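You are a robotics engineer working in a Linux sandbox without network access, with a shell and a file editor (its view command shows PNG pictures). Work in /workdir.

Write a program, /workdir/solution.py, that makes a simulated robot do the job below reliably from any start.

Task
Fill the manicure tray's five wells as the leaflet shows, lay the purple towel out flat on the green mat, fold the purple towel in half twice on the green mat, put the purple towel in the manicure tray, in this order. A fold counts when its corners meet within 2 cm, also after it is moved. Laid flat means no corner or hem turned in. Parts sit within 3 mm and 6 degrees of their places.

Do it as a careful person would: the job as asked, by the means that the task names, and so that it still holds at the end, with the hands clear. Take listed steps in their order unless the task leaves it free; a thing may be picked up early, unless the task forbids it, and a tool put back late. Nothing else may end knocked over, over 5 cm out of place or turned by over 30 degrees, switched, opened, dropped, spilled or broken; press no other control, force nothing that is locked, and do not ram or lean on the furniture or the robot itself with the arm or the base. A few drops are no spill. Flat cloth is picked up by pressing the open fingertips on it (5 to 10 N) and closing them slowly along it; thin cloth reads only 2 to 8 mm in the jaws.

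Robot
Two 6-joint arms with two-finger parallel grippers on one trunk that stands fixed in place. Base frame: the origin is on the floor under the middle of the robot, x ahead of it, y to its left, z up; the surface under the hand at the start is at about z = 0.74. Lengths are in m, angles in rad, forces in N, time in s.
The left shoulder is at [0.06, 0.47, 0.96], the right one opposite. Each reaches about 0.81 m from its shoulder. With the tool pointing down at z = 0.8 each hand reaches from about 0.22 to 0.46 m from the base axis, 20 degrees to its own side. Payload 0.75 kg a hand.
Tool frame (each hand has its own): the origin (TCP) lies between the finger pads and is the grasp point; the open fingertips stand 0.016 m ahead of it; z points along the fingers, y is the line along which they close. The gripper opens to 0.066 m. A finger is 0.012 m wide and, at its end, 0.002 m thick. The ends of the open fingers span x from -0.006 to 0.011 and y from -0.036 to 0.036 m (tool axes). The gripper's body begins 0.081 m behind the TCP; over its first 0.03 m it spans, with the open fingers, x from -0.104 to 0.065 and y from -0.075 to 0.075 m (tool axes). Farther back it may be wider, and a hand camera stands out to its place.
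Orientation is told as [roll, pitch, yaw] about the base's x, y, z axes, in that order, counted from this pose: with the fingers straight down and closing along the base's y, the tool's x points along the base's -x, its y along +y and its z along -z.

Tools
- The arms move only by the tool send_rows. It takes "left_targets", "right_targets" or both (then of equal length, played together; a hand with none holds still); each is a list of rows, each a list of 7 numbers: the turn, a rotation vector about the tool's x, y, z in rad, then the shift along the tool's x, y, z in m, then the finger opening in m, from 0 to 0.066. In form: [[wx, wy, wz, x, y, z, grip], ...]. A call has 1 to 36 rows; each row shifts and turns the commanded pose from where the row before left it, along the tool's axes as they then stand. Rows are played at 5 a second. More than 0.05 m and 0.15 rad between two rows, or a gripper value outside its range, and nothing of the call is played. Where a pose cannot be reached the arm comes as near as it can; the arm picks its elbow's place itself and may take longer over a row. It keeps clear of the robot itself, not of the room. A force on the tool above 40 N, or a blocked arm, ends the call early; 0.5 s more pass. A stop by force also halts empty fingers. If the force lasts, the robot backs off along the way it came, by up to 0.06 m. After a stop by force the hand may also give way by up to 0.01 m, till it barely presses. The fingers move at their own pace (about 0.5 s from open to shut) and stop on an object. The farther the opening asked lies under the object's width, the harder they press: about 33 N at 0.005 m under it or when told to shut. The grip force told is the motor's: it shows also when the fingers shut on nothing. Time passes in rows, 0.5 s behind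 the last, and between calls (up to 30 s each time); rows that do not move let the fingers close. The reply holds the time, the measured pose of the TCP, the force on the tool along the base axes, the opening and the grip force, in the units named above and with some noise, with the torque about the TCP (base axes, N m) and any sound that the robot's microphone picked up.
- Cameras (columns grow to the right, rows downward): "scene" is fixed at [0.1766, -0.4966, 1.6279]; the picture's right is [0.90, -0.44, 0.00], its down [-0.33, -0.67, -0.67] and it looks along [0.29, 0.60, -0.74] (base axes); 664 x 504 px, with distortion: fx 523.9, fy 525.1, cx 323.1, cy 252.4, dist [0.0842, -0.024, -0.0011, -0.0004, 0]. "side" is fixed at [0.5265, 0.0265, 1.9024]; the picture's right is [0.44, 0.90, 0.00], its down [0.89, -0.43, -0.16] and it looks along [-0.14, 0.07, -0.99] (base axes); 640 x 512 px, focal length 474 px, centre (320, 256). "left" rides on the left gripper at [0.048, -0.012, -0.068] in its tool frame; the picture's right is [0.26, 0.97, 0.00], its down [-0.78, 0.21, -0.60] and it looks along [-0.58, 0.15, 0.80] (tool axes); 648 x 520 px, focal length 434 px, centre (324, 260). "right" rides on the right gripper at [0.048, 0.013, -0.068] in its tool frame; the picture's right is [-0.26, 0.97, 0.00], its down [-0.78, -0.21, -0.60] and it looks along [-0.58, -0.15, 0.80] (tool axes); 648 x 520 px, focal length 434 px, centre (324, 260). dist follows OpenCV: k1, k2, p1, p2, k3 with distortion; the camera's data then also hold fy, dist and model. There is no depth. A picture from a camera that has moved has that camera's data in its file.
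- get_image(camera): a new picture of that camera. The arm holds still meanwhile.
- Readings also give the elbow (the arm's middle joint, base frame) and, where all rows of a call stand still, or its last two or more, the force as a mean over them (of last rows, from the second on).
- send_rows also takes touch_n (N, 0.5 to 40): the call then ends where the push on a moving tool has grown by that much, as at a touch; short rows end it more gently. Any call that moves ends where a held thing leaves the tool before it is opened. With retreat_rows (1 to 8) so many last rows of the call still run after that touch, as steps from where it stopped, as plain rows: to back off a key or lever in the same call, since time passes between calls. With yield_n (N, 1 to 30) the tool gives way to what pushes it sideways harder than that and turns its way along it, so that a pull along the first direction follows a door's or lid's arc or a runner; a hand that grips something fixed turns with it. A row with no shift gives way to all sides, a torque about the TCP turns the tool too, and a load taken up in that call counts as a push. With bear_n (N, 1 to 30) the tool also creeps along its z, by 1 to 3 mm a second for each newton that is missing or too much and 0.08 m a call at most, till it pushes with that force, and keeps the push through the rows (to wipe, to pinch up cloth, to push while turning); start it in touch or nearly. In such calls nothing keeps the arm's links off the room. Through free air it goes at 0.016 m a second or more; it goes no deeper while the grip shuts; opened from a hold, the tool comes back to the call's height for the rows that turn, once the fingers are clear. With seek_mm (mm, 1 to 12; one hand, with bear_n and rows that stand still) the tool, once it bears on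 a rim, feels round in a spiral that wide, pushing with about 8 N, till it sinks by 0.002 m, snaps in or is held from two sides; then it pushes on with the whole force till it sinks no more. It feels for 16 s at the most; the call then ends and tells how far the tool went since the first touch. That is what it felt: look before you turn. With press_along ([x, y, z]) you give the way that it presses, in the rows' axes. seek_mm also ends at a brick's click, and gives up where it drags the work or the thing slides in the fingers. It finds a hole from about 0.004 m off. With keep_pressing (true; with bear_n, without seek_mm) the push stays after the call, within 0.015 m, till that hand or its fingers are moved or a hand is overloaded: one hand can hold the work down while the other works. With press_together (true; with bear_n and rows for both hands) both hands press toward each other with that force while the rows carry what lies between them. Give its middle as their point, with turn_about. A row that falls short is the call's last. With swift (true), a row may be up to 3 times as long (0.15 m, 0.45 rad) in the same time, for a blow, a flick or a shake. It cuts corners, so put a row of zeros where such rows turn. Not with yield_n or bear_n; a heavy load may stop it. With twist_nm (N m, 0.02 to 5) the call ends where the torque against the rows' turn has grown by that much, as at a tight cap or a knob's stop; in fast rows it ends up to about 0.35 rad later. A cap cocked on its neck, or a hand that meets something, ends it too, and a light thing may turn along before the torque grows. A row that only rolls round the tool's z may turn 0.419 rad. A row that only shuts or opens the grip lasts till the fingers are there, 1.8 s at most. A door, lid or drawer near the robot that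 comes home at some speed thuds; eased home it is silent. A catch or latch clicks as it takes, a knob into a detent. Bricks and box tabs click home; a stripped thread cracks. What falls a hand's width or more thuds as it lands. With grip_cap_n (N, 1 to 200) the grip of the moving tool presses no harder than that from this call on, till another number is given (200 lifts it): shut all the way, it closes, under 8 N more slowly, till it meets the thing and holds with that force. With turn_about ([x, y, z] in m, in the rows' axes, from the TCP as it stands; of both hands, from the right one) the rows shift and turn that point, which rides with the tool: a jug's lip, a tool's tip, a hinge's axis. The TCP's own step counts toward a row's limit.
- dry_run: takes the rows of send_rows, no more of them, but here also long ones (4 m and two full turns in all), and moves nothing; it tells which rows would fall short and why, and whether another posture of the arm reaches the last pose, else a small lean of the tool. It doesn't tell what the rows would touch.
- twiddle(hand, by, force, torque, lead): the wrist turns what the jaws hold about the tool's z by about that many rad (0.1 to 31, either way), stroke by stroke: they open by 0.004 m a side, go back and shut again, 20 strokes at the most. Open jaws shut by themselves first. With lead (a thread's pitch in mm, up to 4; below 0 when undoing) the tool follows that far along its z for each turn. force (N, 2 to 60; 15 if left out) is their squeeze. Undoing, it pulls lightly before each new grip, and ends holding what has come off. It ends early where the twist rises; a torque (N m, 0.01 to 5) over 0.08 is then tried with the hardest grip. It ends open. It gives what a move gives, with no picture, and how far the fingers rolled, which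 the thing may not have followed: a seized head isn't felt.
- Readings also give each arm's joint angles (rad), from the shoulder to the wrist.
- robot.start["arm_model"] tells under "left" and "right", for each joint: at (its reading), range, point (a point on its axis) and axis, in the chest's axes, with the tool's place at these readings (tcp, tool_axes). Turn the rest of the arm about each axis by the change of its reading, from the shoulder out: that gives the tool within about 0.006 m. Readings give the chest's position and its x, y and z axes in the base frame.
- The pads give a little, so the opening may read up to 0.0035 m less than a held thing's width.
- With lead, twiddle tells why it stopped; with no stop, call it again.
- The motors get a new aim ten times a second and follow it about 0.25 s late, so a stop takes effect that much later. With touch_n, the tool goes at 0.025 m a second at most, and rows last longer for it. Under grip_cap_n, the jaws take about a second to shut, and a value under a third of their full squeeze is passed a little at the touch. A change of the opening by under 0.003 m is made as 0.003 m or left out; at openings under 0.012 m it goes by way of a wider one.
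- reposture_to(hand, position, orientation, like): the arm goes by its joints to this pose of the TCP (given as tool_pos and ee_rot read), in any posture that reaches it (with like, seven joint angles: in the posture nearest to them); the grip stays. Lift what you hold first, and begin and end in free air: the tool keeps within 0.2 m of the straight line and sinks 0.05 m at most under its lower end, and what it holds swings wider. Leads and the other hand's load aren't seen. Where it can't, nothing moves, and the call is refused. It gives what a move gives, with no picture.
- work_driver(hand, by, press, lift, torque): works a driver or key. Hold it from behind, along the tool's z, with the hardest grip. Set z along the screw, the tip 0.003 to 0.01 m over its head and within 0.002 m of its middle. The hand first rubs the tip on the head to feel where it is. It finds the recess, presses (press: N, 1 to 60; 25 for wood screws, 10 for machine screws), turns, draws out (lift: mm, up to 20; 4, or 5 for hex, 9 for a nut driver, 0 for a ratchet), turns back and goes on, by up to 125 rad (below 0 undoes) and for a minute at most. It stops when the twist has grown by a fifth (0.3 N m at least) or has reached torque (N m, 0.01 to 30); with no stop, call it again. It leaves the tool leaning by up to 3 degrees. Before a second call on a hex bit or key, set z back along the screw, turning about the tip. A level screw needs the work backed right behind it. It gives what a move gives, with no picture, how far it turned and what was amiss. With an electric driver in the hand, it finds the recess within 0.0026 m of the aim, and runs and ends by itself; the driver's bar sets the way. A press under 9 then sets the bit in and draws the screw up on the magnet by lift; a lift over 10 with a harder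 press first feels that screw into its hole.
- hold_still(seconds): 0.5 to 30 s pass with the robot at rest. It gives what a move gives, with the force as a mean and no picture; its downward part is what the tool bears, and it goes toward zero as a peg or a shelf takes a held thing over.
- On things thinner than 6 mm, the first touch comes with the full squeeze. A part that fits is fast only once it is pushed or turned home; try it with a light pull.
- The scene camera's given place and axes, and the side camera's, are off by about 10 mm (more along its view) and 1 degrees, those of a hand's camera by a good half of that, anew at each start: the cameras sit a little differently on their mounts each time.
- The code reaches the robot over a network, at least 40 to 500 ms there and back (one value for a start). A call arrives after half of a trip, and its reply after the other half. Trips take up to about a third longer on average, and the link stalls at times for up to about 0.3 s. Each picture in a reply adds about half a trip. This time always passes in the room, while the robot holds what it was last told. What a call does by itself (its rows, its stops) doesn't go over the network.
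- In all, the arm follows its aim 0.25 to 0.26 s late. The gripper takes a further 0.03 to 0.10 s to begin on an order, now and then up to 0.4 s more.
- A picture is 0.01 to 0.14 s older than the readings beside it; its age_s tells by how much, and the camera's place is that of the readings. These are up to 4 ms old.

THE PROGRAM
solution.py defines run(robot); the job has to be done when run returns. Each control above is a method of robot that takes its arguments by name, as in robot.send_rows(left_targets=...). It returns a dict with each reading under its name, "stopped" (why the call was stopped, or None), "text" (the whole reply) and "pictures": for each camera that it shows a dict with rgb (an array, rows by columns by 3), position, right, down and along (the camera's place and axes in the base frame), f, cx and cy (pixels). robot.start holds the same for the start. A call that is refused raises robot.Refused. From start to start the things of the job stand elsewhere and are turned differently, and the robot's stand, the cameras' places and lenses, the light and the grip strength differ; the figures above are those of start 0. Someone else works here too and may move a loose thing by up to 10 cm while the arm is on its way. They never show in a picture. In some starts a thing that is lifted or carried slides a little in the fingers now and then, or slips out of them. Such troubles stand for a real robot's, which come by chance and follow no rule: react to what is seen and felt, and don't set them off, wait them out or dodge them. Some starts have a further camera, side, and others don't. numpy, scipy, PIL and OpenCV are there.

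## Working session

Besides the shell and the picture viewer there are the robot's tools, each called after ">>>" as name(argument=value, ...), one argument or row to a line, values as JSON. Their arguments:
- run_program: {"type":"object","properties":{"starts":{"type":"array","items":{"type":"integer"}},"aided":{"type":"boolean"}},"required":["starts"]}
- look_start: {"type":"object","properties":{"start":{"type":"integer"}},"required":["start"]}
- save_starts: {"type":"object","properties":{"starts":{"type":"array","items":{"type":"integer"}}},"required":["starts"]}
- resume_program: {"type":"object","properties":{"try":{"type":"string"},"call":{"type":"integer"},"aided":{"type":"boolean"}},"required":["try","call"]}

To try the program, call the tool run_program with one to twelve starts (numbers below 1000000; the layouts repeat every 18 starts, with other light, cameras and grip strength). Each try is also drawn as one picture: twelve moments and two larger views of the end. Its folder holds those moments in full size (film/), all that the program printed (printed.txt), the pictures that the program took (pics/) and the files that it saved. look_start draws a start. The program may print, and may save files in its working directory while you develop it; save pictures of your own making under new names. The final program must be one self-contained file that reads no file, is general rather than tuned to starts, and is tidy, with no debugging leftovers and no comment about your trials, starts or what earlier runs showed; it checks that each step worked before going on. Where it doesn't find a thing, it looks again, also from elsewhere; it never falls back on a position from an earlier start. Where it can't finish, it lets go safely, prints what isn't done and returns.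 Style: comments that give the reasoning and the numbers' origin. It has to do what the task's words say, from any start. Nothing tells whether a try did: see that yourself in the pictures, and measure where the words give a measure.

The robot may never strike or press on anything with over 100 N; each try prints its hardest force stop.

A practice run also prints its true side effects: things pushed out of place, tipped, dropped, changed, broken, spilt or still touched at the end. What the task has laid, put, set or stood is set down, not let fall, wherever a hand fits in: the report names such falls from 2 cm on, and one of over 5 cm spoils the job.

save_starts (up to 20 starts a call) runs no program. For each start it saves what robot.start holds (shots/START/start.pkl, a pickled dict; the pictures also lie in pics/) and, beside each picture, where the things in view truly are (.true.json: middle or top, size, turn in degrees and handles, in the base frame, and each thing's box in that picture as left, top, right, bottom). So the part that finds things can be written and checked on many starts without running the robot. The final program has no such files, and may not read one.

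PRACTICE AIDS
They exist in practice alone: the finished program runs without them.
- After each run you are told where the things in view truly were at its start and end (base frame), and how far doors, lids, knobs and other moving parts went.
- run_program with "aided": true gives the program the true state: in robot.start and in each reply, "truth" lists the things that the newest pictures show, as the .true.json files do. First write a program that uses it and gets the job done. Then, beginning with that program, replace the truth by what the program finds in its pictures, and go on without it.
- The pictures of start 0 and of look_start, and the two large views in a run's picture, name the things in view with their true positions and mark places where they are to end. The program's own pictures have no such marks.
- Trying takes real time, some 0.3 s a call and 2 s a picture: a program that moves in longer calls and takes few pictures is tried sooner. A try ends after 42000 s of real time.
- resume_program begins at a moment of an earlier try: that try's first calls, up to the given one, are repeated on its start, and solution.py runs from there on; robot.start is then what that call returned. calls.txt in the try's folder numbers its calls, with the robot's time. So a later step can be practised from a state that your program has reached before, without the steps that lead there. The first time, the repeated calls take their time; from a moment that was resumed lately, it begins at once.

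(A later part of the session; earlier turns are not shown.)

```bash
cd /workdir && cat src/d_rig.py src/f_bench.py
```

```text
# ======================================================================================
# Moving the arms
# ======================================================================================

OTHER = {"left": "right", "right": "left"}


class Setback(Exception):
    """A step went wrong in a way that a fresh look and a new attempt may mend."""


class Failure(Exception):
    """The job cannot be finished."""


def box_points(low, high, spacing):
    """Points that cover the surface of a box."""
    axes = [np.linspace(a, b, max(2, int(round((b - a) / spacing)) + 1)) for a, b in zip(low, high)]
    points = np.stack(np.meshgrid(*axes), axis=-1).reshape(-1, 3)
    return points[np.any((points == low) | (points == high), axis=1)]


def finger_points():
    points = []
    for z in (0.016, 0.010, 0.003, -0.005, -0.014, -0.024, -0.034, -0.045, -0.057, -0.07):
        x0, x1, y0, y1 = (np.interp(-z, -FINGER[:, 0], FINGER[:, i]) for i in range(1, 5))
        points += [[x, y, z] for x in np.linspace(x0, x1, 2 + int((x1 - x0) / 0.011)) for y in (y0, y1)]
    return np.array(points)


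# The rigid parts of a hand in its tool frame, measured in the other hand's pictures:
# rail, motor and wrist, the bracket on one side, the camera on the other.
HAND_BOXES = (((-0.025, -0.075, -0.105), (0.025, 0.075, -0.081)), ((-0.035, -0.035, -0.235), (0.035, 0.035, -0.105)),
              ((-0.106, -0.028, -0.148), (-0.05, 0.028, -0.103)), ((0.04, -0.025, -0.092), (0.066, 0.025, -0.068)))
HAND_POINTS = np.vstack([box_points(low, high, 0.024) for low, high in HAND_BOXES])
FINGER_POINTS = finger_points()


def jaw_points(width):
    one = FINGER_POINTS + [0, width / 2, 0]
    return np.vstack([one, one * [1, -1, 1]])


def arm_points(side, tool):
    """Points on the hand, without its fingers, and on the forearm's underside and flanks."""
    q = joints_for(side, tool)
    elbow = SHOULDER[side] + turn_z(MIRROR[side] * q[0]) @ turn([0, q[1], 0]) @ UPPER_ARM
    spine = np.linspace(tool.outer([0, 0, -HAND]), elbow, 10)[:7]
    flank = 0.04 * at_height(left_of(outward(side, elbow)), 0.0)
    return np.vstack([tool.outer(HAND_POINTS), spine - 0.035 * UP, spine + flank, spine - flank])


def box_distance(points, low, high):
    beyond = np.maximum(np.asarray(low) - points, points - np.asarray(high))
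    return norm(np.maximum(beyond, 0)) + np.minimum(beyond.max(axis=-1), 0)


class Rig:
    """The robot, driven by true tool poses in the table's frame."""

    def __init__(self, robot):
        self.robot, self.reply = robot, robot.start
        self.cal = Calibration(robot.start)
        self.fixed_cameras = [name for name in robot.start["pictures"] if name not in SHOULDER]
        self.command = {side: read_pose(self.reply, side) for side in SHOULDER}   # rows count from this
        self.aim = dict(self.command)                          # where each tool is meant to be
        self.trim = {side: np.zeros(6) for side in SHOULDER}   # extra command that overcomes friction
        self.grip = {side: OPEN for side in SHOULDER}
        self.adrift = set()                                    # arms whose command is only guessed
        self.gains = {}

    # ---- sensing ----

    def tool(self, side):
        return self.cal.true_tool(side, read_pose(self.reply, side), read_joints(self.reply, side))

    def width(self, side):
        return self.reply[side + "_width"]

    def look(self, camera, picture=None):
        picture = picture or self.robot.get_image(camera=camera)["pictures"][camera]
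        view = View(camera, picture, self.gains.get(camera))
        self.gains[camera] = view.gains
        if camera in SHOULDER:
            view.joints = read_joints(self.reply, camera)
            self.hide_fingers(view, self.width(camera))
        view.pose, view.tray = self.cal.camera_pose(view), self.cal.frame("tray")
        for side in SHOULDER.keys() - {camera}:
            self._hide_arm(view, side)
        return view

    def hide_fingers(self, view, width):
        for sign in (-1, 1):
            for i in range(4):
                corners = view.project(finger_corners(FINGER[i:i + 2], width, sign), self.cal.mount[view.camera])
                view.hidden |= grown(hull_mask(view.shape, corners), 3 if i == 0 else 8)

    def _hide_arm(self, view, side):
        tool = self.tool(side)
        joints = joint_frames(side, read_joints(self.reply, side))[0]
        cube = box_points([-0.045] * 3, [0.045] * 3, 1)
        solids = [tool.outer(box_points(low, high, 1)) for low, high in HAND_BOXES]
        solids += [tool.outer(finger_corners(FINGER, self.width(side), sign)) for sign in (-1, 1)]
        solids += [np.vstack([cube + joints[i], cube + joints[i + 1]]) for i in (1, 2)]
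        mask = np.zeros(view.shape, bool)
        for solid in solids:
            if view.pose.inner(solid)[:, 2].min() > 0.03:
                mask |= hull_mask(view.shape, view.project(solid))
        view.hidden |= grown(mask, 3)

    # ---- moving ----

    def follow(self, paths, step=0.03, grips=None, rest=0, **options):
        """Take one or both tools through their lists of poses, in step with each other.

        `step` is the most metres per row, `grips` the openings to reach evenly on the way,
        and `rest` the number of still rows at the end.
        """
        lines = {side: [self.command[side]] + [
            within_reach(side, self.cal.reading_for(side, pose).nudged(self.trim[side])) for pose in path]
            for side, path in paths.items()}
        # Rows that each leg needs; a row may turn by 0.15 rad at the most.
        legs = np.max([[max(norm(b.p - a.p) / step, norm(a.twist_to(b)[:3]) / min(0.14, 8 * step), 1e-6)
                        for a, b in zip(line, line[1:])] for line in lines.values()], axis=0)
        stops = np.r_[0, np.cumsum(legs)]
        count = int(np.ceil(stops[-1]))
        progress = np.interp(np.linspace(0, stops[-1], count + 1), stops, np.arange(len(stops)))
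        rows = {}
        for side, line in lines.items():
            poses = [line[int(s)].blend(line[min(int(s) + 1, len(line) - 1)], s % 1) for s in progress]
            openings = np.linspace(self.grip[side], (grips or {}).get(side, self.grip[side]), count + 1)[1:]
            moves = [a.inv() @ b for a, b in zip(poses, poses[1:])]
            rows[side] = [[*turn_of(move.R), *move.p, opening] for move, opening in zip(moves, openings)]
            rows[side] += [[0.0] * 6 + [openings[-1]]] * rest
            self.command[side], self.aim[side] = line[-1], paths[side][-1]
        self._play(rows, options)

    def set_jaws(self, openings, **options):
        """Run each named hand's jaws through its list of openings; the arms hold still."""
        self._play({side: [[0.0] * 6 + [opening] for opening in series] for side, series in openings.items()}, options)

    def _play(self, rows, options):
        for first in range(0, len(next(iter(rows.values()))), 36):   # a call takes 36 rows at the most
            targets = {side + "_targets": np.array(part[first:first + 36], float).tolist() for side, part in rows.items()}
            self.reply = self.robot.send_rows(**targets, **options)
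            self.grip.update({side: targets[side + "_targets"][-1][6] for side in rows})
            short = [key for key in self.reply if "out of reach" in key]
            if self.reply["stopped"] or short:
                for side in rows:
                    self.command[side], self.aim[side] = read_pose(self.reply, side), self.tool(side)
                    self.trim[side][:] = 0
                    self.adrift.add(side)
                if self.reply["stopped"]:
                    raise Setback(f"the move was stopped: {self.reply['stopped']}")

    def move(self, side, pose, step=0.03, **options):
        self.follow({side: [pose]}, step, **options)

    def refresh_command(self, side):
        """After a stop, make the commanded pose known again by naming it outright."""
        if side in self.adrift:
            self.adrift.discard(side)
            pose = self.command[side]
            try:
                self.reply = self.robot.reposture_to(
                    hand=side, position=pose.p.tolist(), like=list(self.reply[side + "_joint angles"]),
                    orientation=Rotation.from_matrix(pose.R @ DOWN_POSE).as_euler("xyz").tolist())
            except self.robot.Refused:
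                pass   # the guess is good to a centimetre, which the trim makes up for

    def miss(self, side):
        """The twist from where the tool is to where it is meant to be."""
        return self.tool(side).twist_to(self.aim[side])

    def retrim(self, side, gain=0.85):
        """Lean the command against the soft joints' lag, for the moves that follow."""
        limit = np.r_[[0.06] * 3, [0.025] * 3]
        self.trim[side] = np.clip(self.trim[side] + gain * self.miss(side), -limit, limit)

    def creep(self, goals, shares, step=0.02):
        """Go straight to the goals in stages, and trim after each.

        Friction holds a joint back by the same amount as long as it keeps its direction,
        so what one stage measures is right for the next.
        """
        starts = dict(self.aim)
        for share in shares:
            self.follow({side: [starts[side].blend(goal, share)] for side, goal in goals.items()}, step)
            for side in goals:
                self.retrim(side)


# ======================================================================================
# The workplace: what stands where, and how a hand gets about in it
# ======================================================================================

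TRAVEL_Z = TABLE_Z + 0.22   # a carried bottle clears a standing one at this height of the TCP

# The bench's fixed surroundings in the mat's frame, measured in the scene camera's pictures.
WALL_Y = 0.575              # the wall on the left
TABLE_FRONT = -0.225        # the table's front edge
BOARDS = ((0.19, -0.26, 0.26), (0.135, -1.1, -0.48))   # leaflet stands: front foot x, y from, y to
BOARD_SLOPE, BOARD_HEIGHT = 0.6, 0.27                  # they lean back by 0.6 rad
OTHER_KIT = ((-0.15, -1.1, 0.0), (0.15, -0.565, 0.05))  # someone else's work, to the right
PLINTH = ((-0.3, -0.7, 0.0), (0.18, 0.7, 0.845))       # the robot's own, in the base frame


class Bench:
    """What is known of the things on the table, and the moves that keep clear of them."""

    def __init__(self, rig):
        self.rig, self.cal = rig, rig.cal
        self.places = {}     # part -> pose of its foot, for the parts that stand or lie about
        self.loads = {}      # side -> (part, its pose in the tool's frame)
        self.heap = None     # search tree of points in the towel, as long as that is only in the way

    @property
    def mat(self):
        return self.cal.frame("mat")

    @property
    def tray(self):
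        return self.cal.frame("tray")

    def ground(self, xy):
        """The points of the table, the mat or the tray that lie at these places."""
        points = at_height(xy, TABLE_Z)
        for landmark, size in LANDMARKS.items():
            local = self.cal.frame(landmark).inner(points)[..., :2]
            points[..., 2] = np.where(np.all(np.abs(local) < size[:2] / 2, axis=-1), TABLE_Z + size[2], points[..., 2])
        sunken = box_distance(self.tray.inner(points)[..., :2], *COMPARTMENT) < 0
        points[..., 2] = np.where(sunken, TABLE_Z + TRAY_FLOOR, points[..., 2])
        return points

    # ---- clearance ----

    def gap(self, points, ignore=(), ground=True):
        """The least distance from these points to anything known."""
        local = self.mat.inner(points)
        gaps = [WALL_Y - local[:, 1], box_distance(local, *OTHER_KIT), box_distance(points, *PLINTH)]
        for foot, y_from, y_to in BOARDS:
            front = (foot - local[:, 0]) * np.cos(BOARD_SLOPE) + local[:, 2] * np.sin(BOARD_SLOPE)
            gaps.append(np.max([front, y_from - local[:, 1], local[:, 1] - y_to, local[:, 2] - BOARD_HEIGHT], axis=0))
        if ground:
            gaps.append(points[:, 2] - MAT_Z)
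        if "tray" not in ignore:
            size = LANDMARKS["tray"]
            gaps.append(box_distance(self.tray.inner(points), size * [-0.5, -0.5, 0], size * [0.5, 0.5, 1]))
        gaps += [part.distance(pose.inner(points)) for part, pose in self.places.items() if part not in ignore]
        if self.heap is not None:   # soft, and known only by a hull that is too large
            gaps.append(0.004 + self.heap.query(points, distance_upper_bound=0.04)[0])
        return float(np.min(gaps))

    def room(self, side, tool, width=OPEN, ignore=(), touching=False):
        """The gap round the arm at a pose; with `touching`, the fingertips may be on the ground."""
        body, jaws = arm_points(side, tool), jaw_points(width)
        if side in self.loads and self.loads[side][0] not in ignore:
            part, held = self.loads[side]
            jaws = np.vstack([jaw_points(part.grip_width), held.outer(part.skin)])
        return min(self.gap(body, ignore), self.gap(tool.outer(jaws), ignore, ground=not touching))

    def apart(self, side, tool, other=None):
        """The gap between this arm at a pose and the other one, where it is or at `other`."""
        other = other or self.rig.aim[OTHER[side]]
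        clouds = [np.vstack([arm_points(arm, pose), pose.outer(jaw_points(OPEN))])[::2]
                  for arm, pose in ((side, tool), (OTHER[side], other))]
        return float(cdist(*clouds).min())

    def allows(self, side, tool, spare=0.012):
        return reachable(side, tool, -0.015) and reachable(side, self.cal.reading_for(side, tool), spare)

    # ---- travel ----

    def hub(self, side, yaw=None):
        """A pose in free air in front of the shoulder, where the hand can turn any way."""
        place = SHOULDER[side] + [0.27, MIRROR[side] * 0.10, 0.05]
        return Pose(place, tool_axes(heading(outward(side, place)) if yaw is None else yaw))

    def _swing(self, side, start, end):
        """Poses from start to end with the joints moving evenly, so that none runs into its stop."""
        first, last = joints_for(side, start), joints_for(side, end)
        path = []
        for share in np.linspace(0, 1, 3 + int(np.abs(last - first).max() / 0.2))[1:-1]:
            pose = joint_frames(side, first + share * (last - first))[2]
            path.append(pose.shifted(UP * max(0.0, min(start.p[2], end.p[2]) - pose.p[2])))
        return path + [end]

    def route(self, side, goal, height=TRAVEL_Z):
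        """Up to the travel height, across, and down; by way of the hub where that gives more room."""
        start = self.rig.aim[side]
        up, over = (pose.shifted(UP * max(0.0, height - pose.p[2])) for pose in (start, goal))
        best = None
        for pull in (0.0, 0.3, 0.6, 1.0):
            stops = [up]
            for end in (up, over) if pull else ():
                q, home = joints_for(side, end), joints_for(side, self.hub(side))
                stops.append(joint_frames(side, q + pull * (home - q) * [1, 1, 1, 1, 1, 0])[2])
            path = [pose for a, b in zip(stops, stops[1:] + [over]) for pose in self._swing(side, a, b)]
            room = min(self.room(side, pose) for pose in path[:-1])
            if best is None or room > best[0] + 0.003:
                best = (room, path)
            if room > min(0.03, self.room(side, up), self.room(side, over)) - 0.002:
                break
        return [up] + best[1] + [goal]

    def low_height(self, side, goal):
        """The lowest travel height at which hand and load keep 2 cm from everything, or nearest to that."""
        def room(height):
            route = self.route(side, goal, height)[1:-1]
            between = [a.blend(b, share) for a, b in zip(route, route[1:]) for share in (0.25, 0.5, 0.75)]
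            return min(0.02, *(self.room(side, pose) for pose in route + between))

        best = (-np.inf, None)
        for height in max(self.rig.aim[side].p[2], goal.p[2]) + np.array([0.0, 0.025, 0.05, 0.08, 0.12]):
            best = max(best, (round(room(height), 3), -height))
            if best[0] >= 0.02:
                break
        return -best[1]

    def travel(self, goals, height=TRAVEL_Z, step=0.035, **options):
        routes = {}
        for side, goal in goals.items():
            if side in self.rig.adrift:
                self.rig.move(side, self.route(side, goal, height)[0])
                self.rig.refresh_command(side)
            self.rig.trim[side][:] = 0
            routes[side] = self.route(side, goal, height)
        count = max(len(route) for route in routes.values())
        self.rig.follow({side: route + route[-1:] * (count - len(route)) for side, route in routes.items()},
                        step, **options)

    # ---- looking ----

    def viewpoint(self, side, target, yaw, distance, lean=0.0, other=None):
        """A tool pose that has the target in the gap between the open fingers, or None.

        The hand leans outward by as much more than `lean` as it takes to get there. It keeps
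        away from the other hand, if that one's pose is given as `other`.
        """
        window = unit([-0.4, -0.1 * MIRROR[side], 0.9])
        bearing = heading(outward(side, target))
        for extra in np.arange(0, 1.0, 0.07):
            for twist in (0.0, 0.3, -0.3):
                R = tool_axes(yaw + twist, lean + extra, bearing)
                tool = Pose(target - R @ (window * distance + self.cal.told_mount[side].p), R)
                if (tool.p[0] > 0.2 and self.allows(side, tool) and self.room(side, tool) > 0.035
                        and (other is None or self.apart(side, tool, other) > 0.07)):
                    return tool
        return None

    def fixed_views(self, pictures=None):
        """Pictures of the fixed cameras, leaving out one that is dazzled."""
        views = [self.rig.look(camera, pictures and pictures[camera]) for camera in self.rig.fixed_cameras]
        return [view for view in views if np.median(view.value) < 0.93 and view.paint("green").any()]

    def clutter(self, view):
        """Where the parts are in a view, with a margin."""
        poses = {**self.places, **{part: self.rig.tool(side) @ held for side, (part, held) in self.loads.items()}}
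        mask = np.zeros(view.shape, bool)
        for part, pose in poses.items():
            points = pose.outer(part.skin + 0.005 * unit((part.skin - UP * part.height / 2) / [1, 1, 3]))
            if view.pose.inner(points)[:, 2].min() > 0.01:
                mask |= hull_mask(view.shape, view.project(points))
        return grown(mask, 5)

    def mark(self, view, slack=0.02, landmarks=tuple(LANDMARKS)):
        clutter = self.clutter(view)
        for landmark in landmarks:
            mark_landmark(view, landmark, self.cal.frame(landmark), slack, clutter)

    def find_landmarks_roughly(self):
        pictures = self.rig.robot.start["pictures"]
        views = [self.rig.look(side, pictures[side]) for side in SHOULDER] + self.fixed_views(pictures)
        for yaw in (0.0, 0.8, -0.8, None):
            found = {landmark: search_landmark(views, landmark) for landmark in LANDMARKS}
            if all(place is not None for place in found.values()):
                for landmark, place in found.items():
                    self.cal.put(landmark, place)
                return
            if yaw is not None:
                self.rig.follow({side: [self.hub(side, yaw * MIRROR[side])] for side in SHOULDER}, rest=1)
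                views += [self.rig.look(side) for side in SHOULDER] + self.fixed_views()
        raise Setback("the mat or the tray is nowhere to be seen")

    def survey(self):
        """Calibrate by showing both hand cameras the landmarks from many sides. Returns the views."""
        self.find_landmarks_roughly()
        half = LANDMARKS["mat"] / 2
        middle, tray = self.mat.p, self.tray.p
        near_left, far_left, near_right, far_right = (self.mat.outer(half * [x, y, 0]) for y in (1, -1) for x in (-1, 1))
        # (target, yaw, distance, lean): the yaws and leans vary so that each wrist joint's error shows.
        tour = {"left": [(tray, 1.1, 0.36, 0), (tray, 0.1, 0.40, 0), (tray, 0.0, 0.36, 0.5), (far_left, -0.6, 0.36, 0.3),
                         (middle, -1.2, 0.50, 0.2), (tray, -1.3, 0.34, 0.2), (near_left, -2.3, 0.32, 0),
                         (near_left, -0.6, 0.33, 0), (near_left, 1.2, 0.36, 0)],
                "right": [(middle, 1.2, 0.48, 0.2), (far_right, 0.6, 0.36, 0.3), (near_right, 2.3, 0.30, 0),
                          (far_right, 2.0, 0.36, 0.3), (near_right, 0.9, 0.42, 0.4), (near_right, 0.3, 0.32, 0),
                          (far_right, -0.7, 0.36, 0.3), (near_right, -1.0, 0.34, 0), (near_right, 1.5, 0.38, 0)]}
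        views = []
        for stop in range(len(tour["left"])):
            goals = {side: self.viewpoint(side, *tour[side][stop]) or self.hub(side) for side in SHOULDER}
            self.travel(goals, rest=1)
            views += [self.rig.look(side) for side in SHOULDER]
            if stop in (2, 5):
                views += self.fixed_views()
        for side in SHOULDER:
            own = [view for view in views if view.camera == side]
            self.cal.mount[side] = fit_camera_mount(own, self.cal.told_mount[side])
            for view in own:
                view.hidden[:] = False
                self.rig.hide_fingers(view, OPEN)
        for view in views:
            self.mark(view, 0.08, ["mat"])
        self.cal.adjust(views, [80, 60, 40, 25, 15, 8, 5, 3], learn=False)
        self.find_tray(views)
        for view in views:
            self.mark(view, 0.05)
        self.cal.adjust(views, [80, 60, 40, 25, 15, 8, 5, 3, 2, 1.5, 1.5])
        return views

    def find_tray(self, views):
        place = search_landmark(views, "tray")
        if place is None:
            raise Setback("the tray is nowhere to be seen")
        self.cal.put("tray", turn_wells_forward(views, place))

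    def register(self, views):
        """Refine the poses of fresh views by the landmarks' edges. Tells whether the tray is where it was."""
        votes = [tray_votes(view, self.tray, self.clutter(view)) for view in views]
        in_place = sum(np.sum(~vote) for vote in votes) < 30 + 0.08 * sum(map(len, votes))
        for view in views:
            self.mark(view, landmarks=LANDMARKS if in_place else ["mat"])
        self.cal.loosen("tray", [0.001, 0.001, 0.004])   # it is light, and a part going in may nudge it
        self.cal.adjust(views, [12, 6, 3, 2, 1.5])
        return in_place

    def sweep(self):
        """Registered pictures of the whole workplace from several sides; follows the tray if it has moved."""
        views = []
        for spot_left, spot_right, yaw in (((0.1, 0.42), (-0.05, -0.05), 0.5), ((-0.12, 0.45), (-0.1, -0.35), -0.4),
                                           ((-0.08, 0.15), (0.0, -0.35), 1.2), ((0.05, 0.42), (-0.1, -0.3), 0.1)):
            self.travel({side: self.viewpoint(side, self.mat.outer([*spot, 0]), yaw * MIRROR[side], 0.4) or self.hub(side)
                         for side, spot in (("left", spot_left), ("right", spot_right)) if side not in self.loads}, rest=1)
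            views += [self.rig.look(side) for side in SHOULDER if side not in self.loads]
        views += self.fixed_views()
        if not self.register(views):
            self.find_tray(views)
            for view in views:
                self.mark(view, 0.05)
                view.tray = self.tray
            self.cal.adjust(views, [40, 25, 15, 8, 5, 3, 2, 1.5])
        return views

    def find_heap(self, views):
        """Note where the towel is: in the places that look purple from all sides."""
        spots = Grid(*WORK_AREA, 0.01).xy.reshape(-1, 2)
        masks = [ndimage.binary_fill_holes(view.paint("purple")) for view in views]
        inside = []
        for z in TABLE_Z + np.arange(0.005, 0.1, 0.01):
            spots = spots[painted_share(views, masks, at_height(spots, z), 3) > 0.85]
            inside += list(at_height(spots, z))
        self.heap = cKDTree(inside) if inside else None
```

```bash
cd /workdir && cat src/g_filling.py; cat exp/e9.py
```

```text
# ======================================================================================
# Step 1: filling the wells
# ======================================================================================

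# The grasps that are weighed: from which side of the part the hand comes, and how far it leans
# from the part's axis. The strong leans reach far wells and stand a fallen part up again.
BEARINGS = np.arange(24) * np.pi / 12
LEANS = np.array([0.0, 0.2, 0.4, 0.55, 0.7, 0.82, -0.2, -0.4, -0.55, -0.7, -0.82, -0.97])
PAD = np.array([FINGER_MIDDLE, 0.0, 0.008])   # the point of the tool that goes on the part's axis
APPROACH = 0.065                              # the last stretch to a grasp runs along the fingers
SET_DOWN = 0.004                              # a command this much too deep presses with 2 to 3 N
PART_GRIP = 22                                # N; firm, and yet kind to thin plastic and foam
# Where to aim, try after try, in mm outward from the arm and to its left. A part that misses its
# well is pushed outward by the yielding arm, so the first try is a little on the near side.
AIMS = np.array([(-0.5, 0), (-2, 0), (1, 0), (-0.7, 1.5), (-0.7, -1.5), (-3.3, 0), (-0.5, 0)]) / 1000
SURE = 0.5                                    # credit above which a fit is believed; empty ground gets under 0.4


def grasp_on(part, bearing, lean):
    """A tool pose in the part's frame."""
    R = tool_axes(bearing, lean, bearing)
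    return Pose(UP * (part.grip_z - PAD[2]) - R @ PAD, R)


class Filling:
    """Brings the five parts into their wells, by way of the mat where one grasp will not do."""

    def __init__(self, bench):
        self.bench, self.rig = bench, bench.rig
        self.label_known = set()

    def well(self, part):
        return self.bench.tray @ part.well

    def run(self):
        waiting = list(PARTS)
        while waiting:
            part = self.next_of(waiting)
            self.seat(part)
            waiting.remove(part)

    def next_of(self, waiting):
        """The next part in the leaflet's order, unless it would bar the hand's way to another one's well."""
        places, ease = self.bench.places, {}
        for part in waiting:
            self.bench.places = {**places, part: self.well(part)}
            ease[part] = min([max(self.ratings(side, other, self.well(other)).max() for side in SHOULDER)
                              for other in waiting if other is not part], default=np.inf)
            self.bench.places = places
            if ease[part] > 0.5:
                break
        return max(ease, key=ease.get)

    def seat(self, part):
        """Move a part, in as many goes as it takes, until it is seen in its well."""
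        for _ in range(16):
            try:
                if self.bench.loads:   # still in the hand after a setback: set it down for a new grip
                    self.put(next(iter(self.bench.loads)), part, direct=False)
                if self.seated(part, self.locate(part)):
                    return
                self.put(self.pick(part), part)
            except Setback as setback:
                print(f"{part.name}: {setback}")
                self.recover()
        raise Failure(f"the {part.name} could not be put in its well")

    def seated(self, part, pose):
        # A part that is down in its well is held within 1 mm by it; one on the brim stands 14 mm
        # higher or leans. The bounds lie in between, with room for the error of the fit.
        off = self.well(part).inv() @ pose
        return norm(off.p[:2]) < 0.004 and off.p[2] < 0.006 and off.R[2, 2] > np.cos(0.1)

    def recover(self):
        for side in SHOULDER:
            if side in self.bench.loads and not self.holds(side):
                part, held = self.bench.loads.pop(side)
                self.bench.places[part] = Pose(self.bench.ground((self.rig.tool(side) @ held).p), np.eye(3))
                self.label_known.discard(part)
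            rise = 0.025 if side in self.bench.loads else max(0.0, TRAVEL_Z - self.rig.aim[side].p[2])
            self.rig.move(side, self.rig.aim[side].shifted(UP * rise), 0.02)
            self.rig.refresh_command(side)
            if side not in self.bench.loads:
                self.rig.set_jaws({side: [OPEN]})

    def holds(self, side):
        return self.rig.width(side) > 0.006

    # ---- finding ----

    def find_parts(self, views, parts):
        self.bench.find_heap(views)
        spots = self.bench.ground(Grid(*WORK_AREA, 0.005).xy.reshape(-1, 2))
        local = self.bench.mat.inner(spots)
        spots = spots[(local[:, 0] > TABLE_FRONT - 0.02) & (local[:, 1] < WALL_Y) & (local[:, 1] > OTHER_KIT[1][1])]
        for part in parts:
            well = self.well(part)
            pose, credit = fit_part(best_views(views, well.outer(part.middle), 4), part, [well], loose_modes(0.001))
            if credit < 0.7:
                pose, credit = max((pose, credit), search_part(views, part, spots), key=lambda fit: fit[1])
            self.bench.places.pop(part, None)
            self.label_known.discard(part)
            if credit > 0.35:
                self.bench.places[part] = pose

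    def nearer_arm(self, point):
        return min(SHOULDER, key=lambda side: norm(point - SHOULDER[side]))

    def close_view(self, point, offsets, distance=0.2):
        """A picture of a point from near by, turned from the arm's own direction by one of the offsets."""
        side = self.nearer_arm(point)
        for farther in (0.0, 0.04, 0.09, 0.16):
            for offset in offsets:
                tool = self.bench.viewpoint(side, point, heading(outward(side, point)) + offset, distance + farther,
                                            lean=0.35 * np.cos(offset))
                if tool:
                    self.make_way(side, tool)
                    self.bench.travel({side: tool}, self.bench.low_height(side, tool), rest=1)
                    return [self.rig.look(side)]
        return []

    def make_way(self, side, tool):
        other = OTHER[side]
        if self.bench.apart(side, tool) < 0.15 or MIRROR[other] * self.rig.aim[other].p[1] > -0.2:
            self.bench.travel({other: self.bench.hub(other)})

    def locate(self, part):
        """The part's pose from close up. If it is not where it was, the whole bench is searched."""
        for search in range(3):
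            if search or part not in self.bench.places:
                self.find_parts(self.bench.sweep(), PARTS if search < 2 else [part])
            guess = self.bench.places.get(part)
            if guess is None:
                continue
            middle = guess.outer(UP * part.height / 2)
            views = self.close_view(middle, (0.8, 0.4, 0.0)) + self.close_view(middle, (-0.8, -0.4, 1.4))
            if not self.bench.register(views) and not search:
                continue
            pose, credit = fit_resting(views, part, guess, 0.003)
            tilted, tilted_credit = fit_part(views, part, [pose], loose_modes(0.003, 0.1, 0.15))
            if tilted_credit > credit + 0.15 and tilted.R[2, 2] < np.cos(0.08):
                pose, credit = tilted, tilted_credit
            if credit > SURE:
                if part.label and upright(pose) and not self.seated(part, pose):
                    pose = self.turn_to_label(views, part, pose)
                self.bench.places[part] = pose
                return pose
        raise Setback("it is nowhere to be seen")

    def turn_to_label(self, views, part, pose):
        """The pose with its x axis on the label; looks from more sides until an edge of that shows."""
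        middle = pose.outer(UP * part.height / 2)
        angle, doubt = read_label(views, part, pose)
        for offsets in ((2.3, 2.0, 1.7), (-2.3, -2.0, -1.7)):
            if doubt < 0.06:
                break
            views = views + self.close_view(middle, offsets)
            angle, doubt = read_label(views, part, pose)
        if doubt < 0.06 or part not in self.label_known:
            pose = Pose(pose.p, pose.R @ turn_z(angle))
        if doubt < 0.06:
            self.label_known.add(part)
        return pose

    # ---- planning ----

    def rate(self, side, part, pose, grasp):
        """How good a grasp is with the part at a pose; minus infinity if it cannot be had."""
        tool = pose @ grasp
        before = tool.ahead(-APPROACH)
        if abs(tool.R[2, 1]) > 0.2 or tool.R[2, 2] > -0.5:   # jaws must close level, and come from above
            return -np.inf
        if not all(reachable(side, stop, 0.02) for stop in (tool, before, tool.shifted(UP * 0.08))):
            return -np.inf
        if not self.bench.allows(side, tool):
            return -np.inf
        stops = (tool, tool.ahead(-0.02), tool.shifted(UP * 0.025), before)
        body = self.bench.gap(np.vstack([arm_points(side, stop) for stop in stops[::3]]), [part])
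        jaws = self.bench.gap(np.vstack([stop.outer(jaw_points(part.grip_width + 0.01)) for stop in stops]),
                              [part, "tray"], ground=False)
        squeeze = max(0.004 - body, 0.001 - jaws, 0.0)   # the shapes are drawn a few millimetres too large
        if squeeze > 0.005:
            return -np.inf
        q = joints_for(side, tool)
        lean = np.arccos(-tool.R[2, 2].clip(-1, 1))
        return (min(body / 0.02, 1) + 1.5 * min(jaws / 0.012, 1) - 0.6 * lean ** 2 - 0.03 * q[5] ** 2 - 0.1 * q[3] ** 2
                + 0.3 * reachable(side, tool, 0.045) - 3 * max(0.4 - q[4], 0.0) - 400 * squeeze)

    def ratings(self, side, part, pose):
        """`rate` for all bearings (rows) and leans (columns)."""
        table = np.full((len(BEARINGS), len(LEANS)), -np.inf)
        if norm(pose.p - SHOULDER[side]) < 0.8:
            for i in range(0, len(BEARINGS), len(BEARINGS) // 4 if part.square else 1):
                table[i] = [self.rate(side, part, pose, grasp_on(part, BEARINGS[i], lean)) for lean in LEANS]
        return table

    def stages(self, part):
        """Free spots on the mat, where both arms reach, for setting a part down in between."""
        mat = self.bench.mat
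        spots = [at_height(xy, MAT_Z) for xy in Grid((0.34, -0.04), (0.52, 0.21), 0.04).xy.reshape(-1, 2)]
        spots = [spot for spot in spots if np.all(np.abs(mat.inner(spot))[:2] < LANDMARKS["mat"][:2] / 2 - 0.035)]
        spots.sort(key=lambda spot: norm(spot[:2] - [0.38, 0.1])
                   - 4 * min(0.07, self.bench.gap(spot + 0.03 * at_height(circle(8), 1), [part], ground=False)))
        return [Pose(spot, np.eye(3)) for spot in spots[:1] + spots[2:8:5]]

    def plan(self, part, now, direct=True):
        """Given each arm's ratings of the grasps as things are: (side, index of the grasp, where to put it)."""
        def best_move(tables, pose, there, spins):
            """The best (worth, side, index, goal) with the part turned at `pose` by one of the spins."""
            moves = [(-np.inf,)]
            for side in tables:
                for spin in spins:
                    total = tables[side] + np.roll(there[side], -spin, axis=0)
                    moves.append((total.max(), side, np.unravel_index(total.argmax(), total.shape),
                                  Pose(pose.p, pose.R @ turn_z(BEARINGS[spin]))))
            return max(moves, key=lambda move: move[0])

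        count = len(BEARINGS)
        well = self.well(part)
        at_well = {side: self.ratings(side, part, well) for side in SHOULDER}
        easiest = max(table.max() for table in at_well.values())
        if easiest == -np.inf:
            raise Failure(f"no hand gets to the well of the {part.name}")
        alike = range(0, count, count if part.label else count // 4 if part.square else 1)
        best = best_move(now, well, at_well, alike if direct else ())
        for stage in self.stages(part):
            if best[0] > max(table.max() for table in now.values()) + easiest - 1.0:
                break
            at_stage = {side: self.ratings(side, part, stage) for side in SHOULDER}
            for spin in range(count):
                first = best_move(now, stage, at_stage, [spin])
                onward = best_move({side: np.roll(at_stage[side], -spin, axis=0) for side in SHOULDER},
                                   well, at_well, alike)[0]
                # A stage adds two ratings of 2.8 at best, and the handling counts against it. One
                # from which the well is not to be had yet is still better than none.
                best = max(best, (first[0] + max(onward, -10) - 6.3, *first[1:]), key=lambda move: move[0])
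        if best[0] == -np.inf:
            raise Setback("no way to take hold of it was found")
        return best[1:]

    def opening_at(self, part, tool):
        """The widest opening that leaves the fingers clear of the neighbours."""
        for opening in np.linspace(OPEN, part.grip_width + 0.008, 7):
            jaws = np.vstack([tool.ahead(-back).outer(jaw_points(opening)) for back in (0, 0.015, 0.03)])
            if self.bench.gap(jaws, [part, "tray"], ground=False) > min(0.008, (opening - part.grip_width) / 2):
                break
        return opening

    # ---- handling ----

    def pick(self, part):
        bench, rig = self.bench, self.rig
        pose = bench.places[part]
        side, (i, j), _ = self.plan(part, {side: self.ratings(side, part, pose) for side in SHOULDER})
        tool = pose @ grasp_on(part, BEARINGS[i], LEANS[j])
        start = tool.ahead(-APPROACH - max(0.0, part.height - part.grip_z - 0.01)).shifted(UP * 0.015)
        self.make_way(side, tool)
        bench.travel({side: start}, bench.low_height(side, start))
        # Someone may have moved the part meanwhile, so look before and after going down round it.
        rig.creep({side: start.blend(tool, 0.3)}, [1.0])
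        self.expect(side, part, pose)
        rig.set_jaws({side: [self.opening_at(part, tool)]})
        rig.creep({side: tool}, [0.45, 0.8, 1.0])
        self.expect(side, part, pose)
        rig.set_jaws({side: [0.0]}, grip_cap_n=PART_GRIP)
        # The jaws centre the part between them and square it up.
        held = rig.tool(side).inv() @ bench.places.pop(part)
        bench.loads[side] = (part, held.shifted([0, -held.outer(UP * part.grip_z)[1], 0]))
        if not self.holds(side):
            raise Setback("the jaws closed on nothing")
        rig.trim[side][5] = max(rig.trim[side][5], 0.0) + 0.008   # friction now works the other way
        rig.move(side, tool.shifted(UP * 0.03), 0.015)
        return side

    def expect(self, side, part, pose):
        seen, credit = fit_part([self.rig.look(side)], part, [pose], loose_modes(0.002, 0.03))
        if credit < 0.4 or norm(seen.p - pose.p) > 0.006:
            raise Setback("it is no longer where it was")

    def watch_post(self, side, tool, point):
        """Where the other hand sees a held part from, as nearly across the holding hand's view as it can."""
        other = OTHER[side]
        bearing = heading(outward(other, point))
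        for distance in np.arange(0.24, 0.8, 0.04):
            post = self.bench.viewpoint(other, point, bearing, distance, lean=0.4, other=tool)
            if post:
                return post
        return self.bench.hub(other, bearing)

    def measure_hold(self, side, looseness=1.0):
        """See with both hand cameras how the part sits in the jaws. Returns its pose."""
        if not self.holds(side):
            raise Setback("it slipped out of the fingers")
        part, held = self.bench.loads[side]
        views = [self.rig.look(camera) for camera in SHOULDER]
        if not self.bench.register(views) and norm(self.rig.aim[side].p - self.bench.tray.p) < 0.25:
            self.rig.move(side, self.rig.aim[side].shifted(UP * 0.03))
            self.find_parts(self.bench.sweep(), [other for other in PARTS if other is not part])
            raise Setback("the tray is no longer where it was")
        tool = self.rig.tool(side)
        guess = tool @ held
        x, y, z = tool.R.T
        pivot = guess.p - tool.outer(PAD)
        # It can slide and swing in the plane of the jaws, and hardly otherwise.
        modes = [np.r_[0, 0, 0, shift] for shift in (0.004 * looseness * x, 0.001 * y, 0.004 * looseness * z)]
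        modes += [np.r_[swing, np.cross(swing, pivot)] for swing in (0.012 * x, 0.08 * looseness * y, 0.012 * z)]
        if not part.square:   # a turn about its own axis does not show
            modes = [mode - np.r_[guess.R[:, 2] * (mode[:3] @ guess.R[:, 2]), 0, 0, 0] for mode in modes]
        pose, credit = fit_part(views, part, [guess], modes)
        if credit < SURE:
            guesses = [guess.nudged(swing * modes[4] / looseness).shifted(-UP * drop)
                       for swing in (0, -2.5, 2.5, -5, 5) for drop in (0.0, 0.008, 0.016)]
            pose, credit = fit_part(views, part, guesses, modes)
        if credit > 0.4:
            self.bench.loads[side] = (part, tool.inv() @ pose)
        return tool @ self.bench.loads[side][1]

    def put(self, side, part, direct=True):
        """Carry the held part to its well, or to a stage on the way, and set it down there."""
        bench = self.bench
        held = bench.loads[side][1]
        likeness = np.array([[np.trace(grasp_on(part, bearing, lean).R @ held.R) for lean in LEANS]
                             for bearing in BEARINGS])
        goal = self.plan(part, {side: 1000 * (likeness - likeness.max())}, direct)[2]
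        in_tray = bench.tray.inv() @ goal
        in_well = norm(in_tray.p - part.well.p) < 1e-3
        start = self.holding_at(side, goal, 0.09)
        self.make_way(side, start)
        bench.travel({side: start}, bench.low_height(side, start), step=0.025)
        bench.travel({OTHER[side]: self.watch_post(side, self.holding_at(side, goal, 0.035), goal.p + UP * 0.05)})
        if in_well:
            pose = self.insert(side, in_tray)
        else:
            self.rig.creep({side: self.holding_at(side, goal, 0.03)}, [0.6, 1.0])
            self.measure_hold(side)
            self.rig.creep({side: self.holding_at(side, goal, 0.012)}, [1.0])
            self.rig.move(side, self.holding_at(side, goal, -SET_DOWN), 0.004, rest=1)
            pose = self.rig.tool(side) @ bench.loads[side][1]
        self.release(side, Pose(at_height(pose.p, goal.p[2]), turn_z(heading(pose.R[:, 0]))))

    def holding_at(self, side, goal, height):
        """The tool pose that has the held part this high above a goal."""
        return goal.shifted(UP * height) @ self.bench.loads[side][1].inv()

    def insert(self, side, in_tray):
        """Lower the held part into its well; where it hangs on the brim, rise and aim a little aside."""
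        rig = self.rig

        def above(height):
            goal = self.bench.tray @ in_tray
            aside = turn_z(heading(outward(side, goal.p))) @ at_height(aim, 0.0)
            tool = self.holding_at(side, goal.shifted(aside), 0.0)
            if (not reachable(side, rig.cal.reading_for(side, tool), 0.0, RESERVE)
                    or self.bench.gap(arm_points(side, tool)) < -0.004):
                raise Setback("it has shifted in the fingers")
            return tool.shifted(UP * height)

        for aim in AIMS:
            rig.move(side, above(0.085), 0.015)
            # Stages are long and the last trim is gentle, since a joint that turns back lags anew.
            rig.creep({side: above(0.05)}, [0.55, 1.0])
            self.measure_hold(side)
            rig.move(side, above(0.032), 0.015)
            rig.retrim(side, 0.6)
            self.measure_hold(side, 0.4)
            rig.move(side, above(0.006), 0.004, rest=1)
            if rig.miss(side)[5] < -0.003:   # a few small circles and twists work it off the chamfer
                ring = [above(0.005).nudged(0.003 * np.array([0, 0, 20 * x * y, x, y, 0])) for x, y in circle(12)]
                rig.follow({side: ring + [above(0.005)]}, 0.002, rest=1)
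            rig.move(side, above(-SET_DOWN), 0.004, rest=1)
            if rig.miss(side)[5] > -SET_DOWN - 0.007:
                pose = self.measure_hold(side)
                if norm(self.bench.tray.inner(pose.p) - in_tray.p) < 0.008 and upright(pose):
                    return pose
        raise Setback("it did not go down into its well")

    def release(self, side, pose):
        part, _ = self.bench.loads.pop(side)
        self.bench.places[part] = pose
        tool = self.rig.aim[side]
        self.rig.set_jaws({side: [part.grip_width + 0.004, self.opening_at(part, tool)]})
        self.rig.trim[side][5] += 0.008
        self.rig.move(side, tool.ahead(-APPROACH - max(0.0, part.height - part.grip_z - 0.01)), 0.012)
        self.rig.move(side, self.rig.aim[side].shifted(UP * 0.03), grips={side: OPEN})
ATTEMPTS=1
@spied
def run(robot):
    VERB.clear()
    if robot.start['t']<1:
        rig=Rig(robot);b=Bench(rig);f=Filling(b);f.find_parts(b.survey(),PARTS);f.run()
        Towel(b).run()
        return
    b,tag,ex=restore(robot);t=Towel(b)
    S=['fold_lengthwise','fold_across','stow']
    if tag in S:
        q=ex['q']
        for n in S[S.index(tag):]: q=getattr(t,n)(q)
        return
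    t.last_seen=np.array(TRUTH['purple towel']['centre']);t.run()
```

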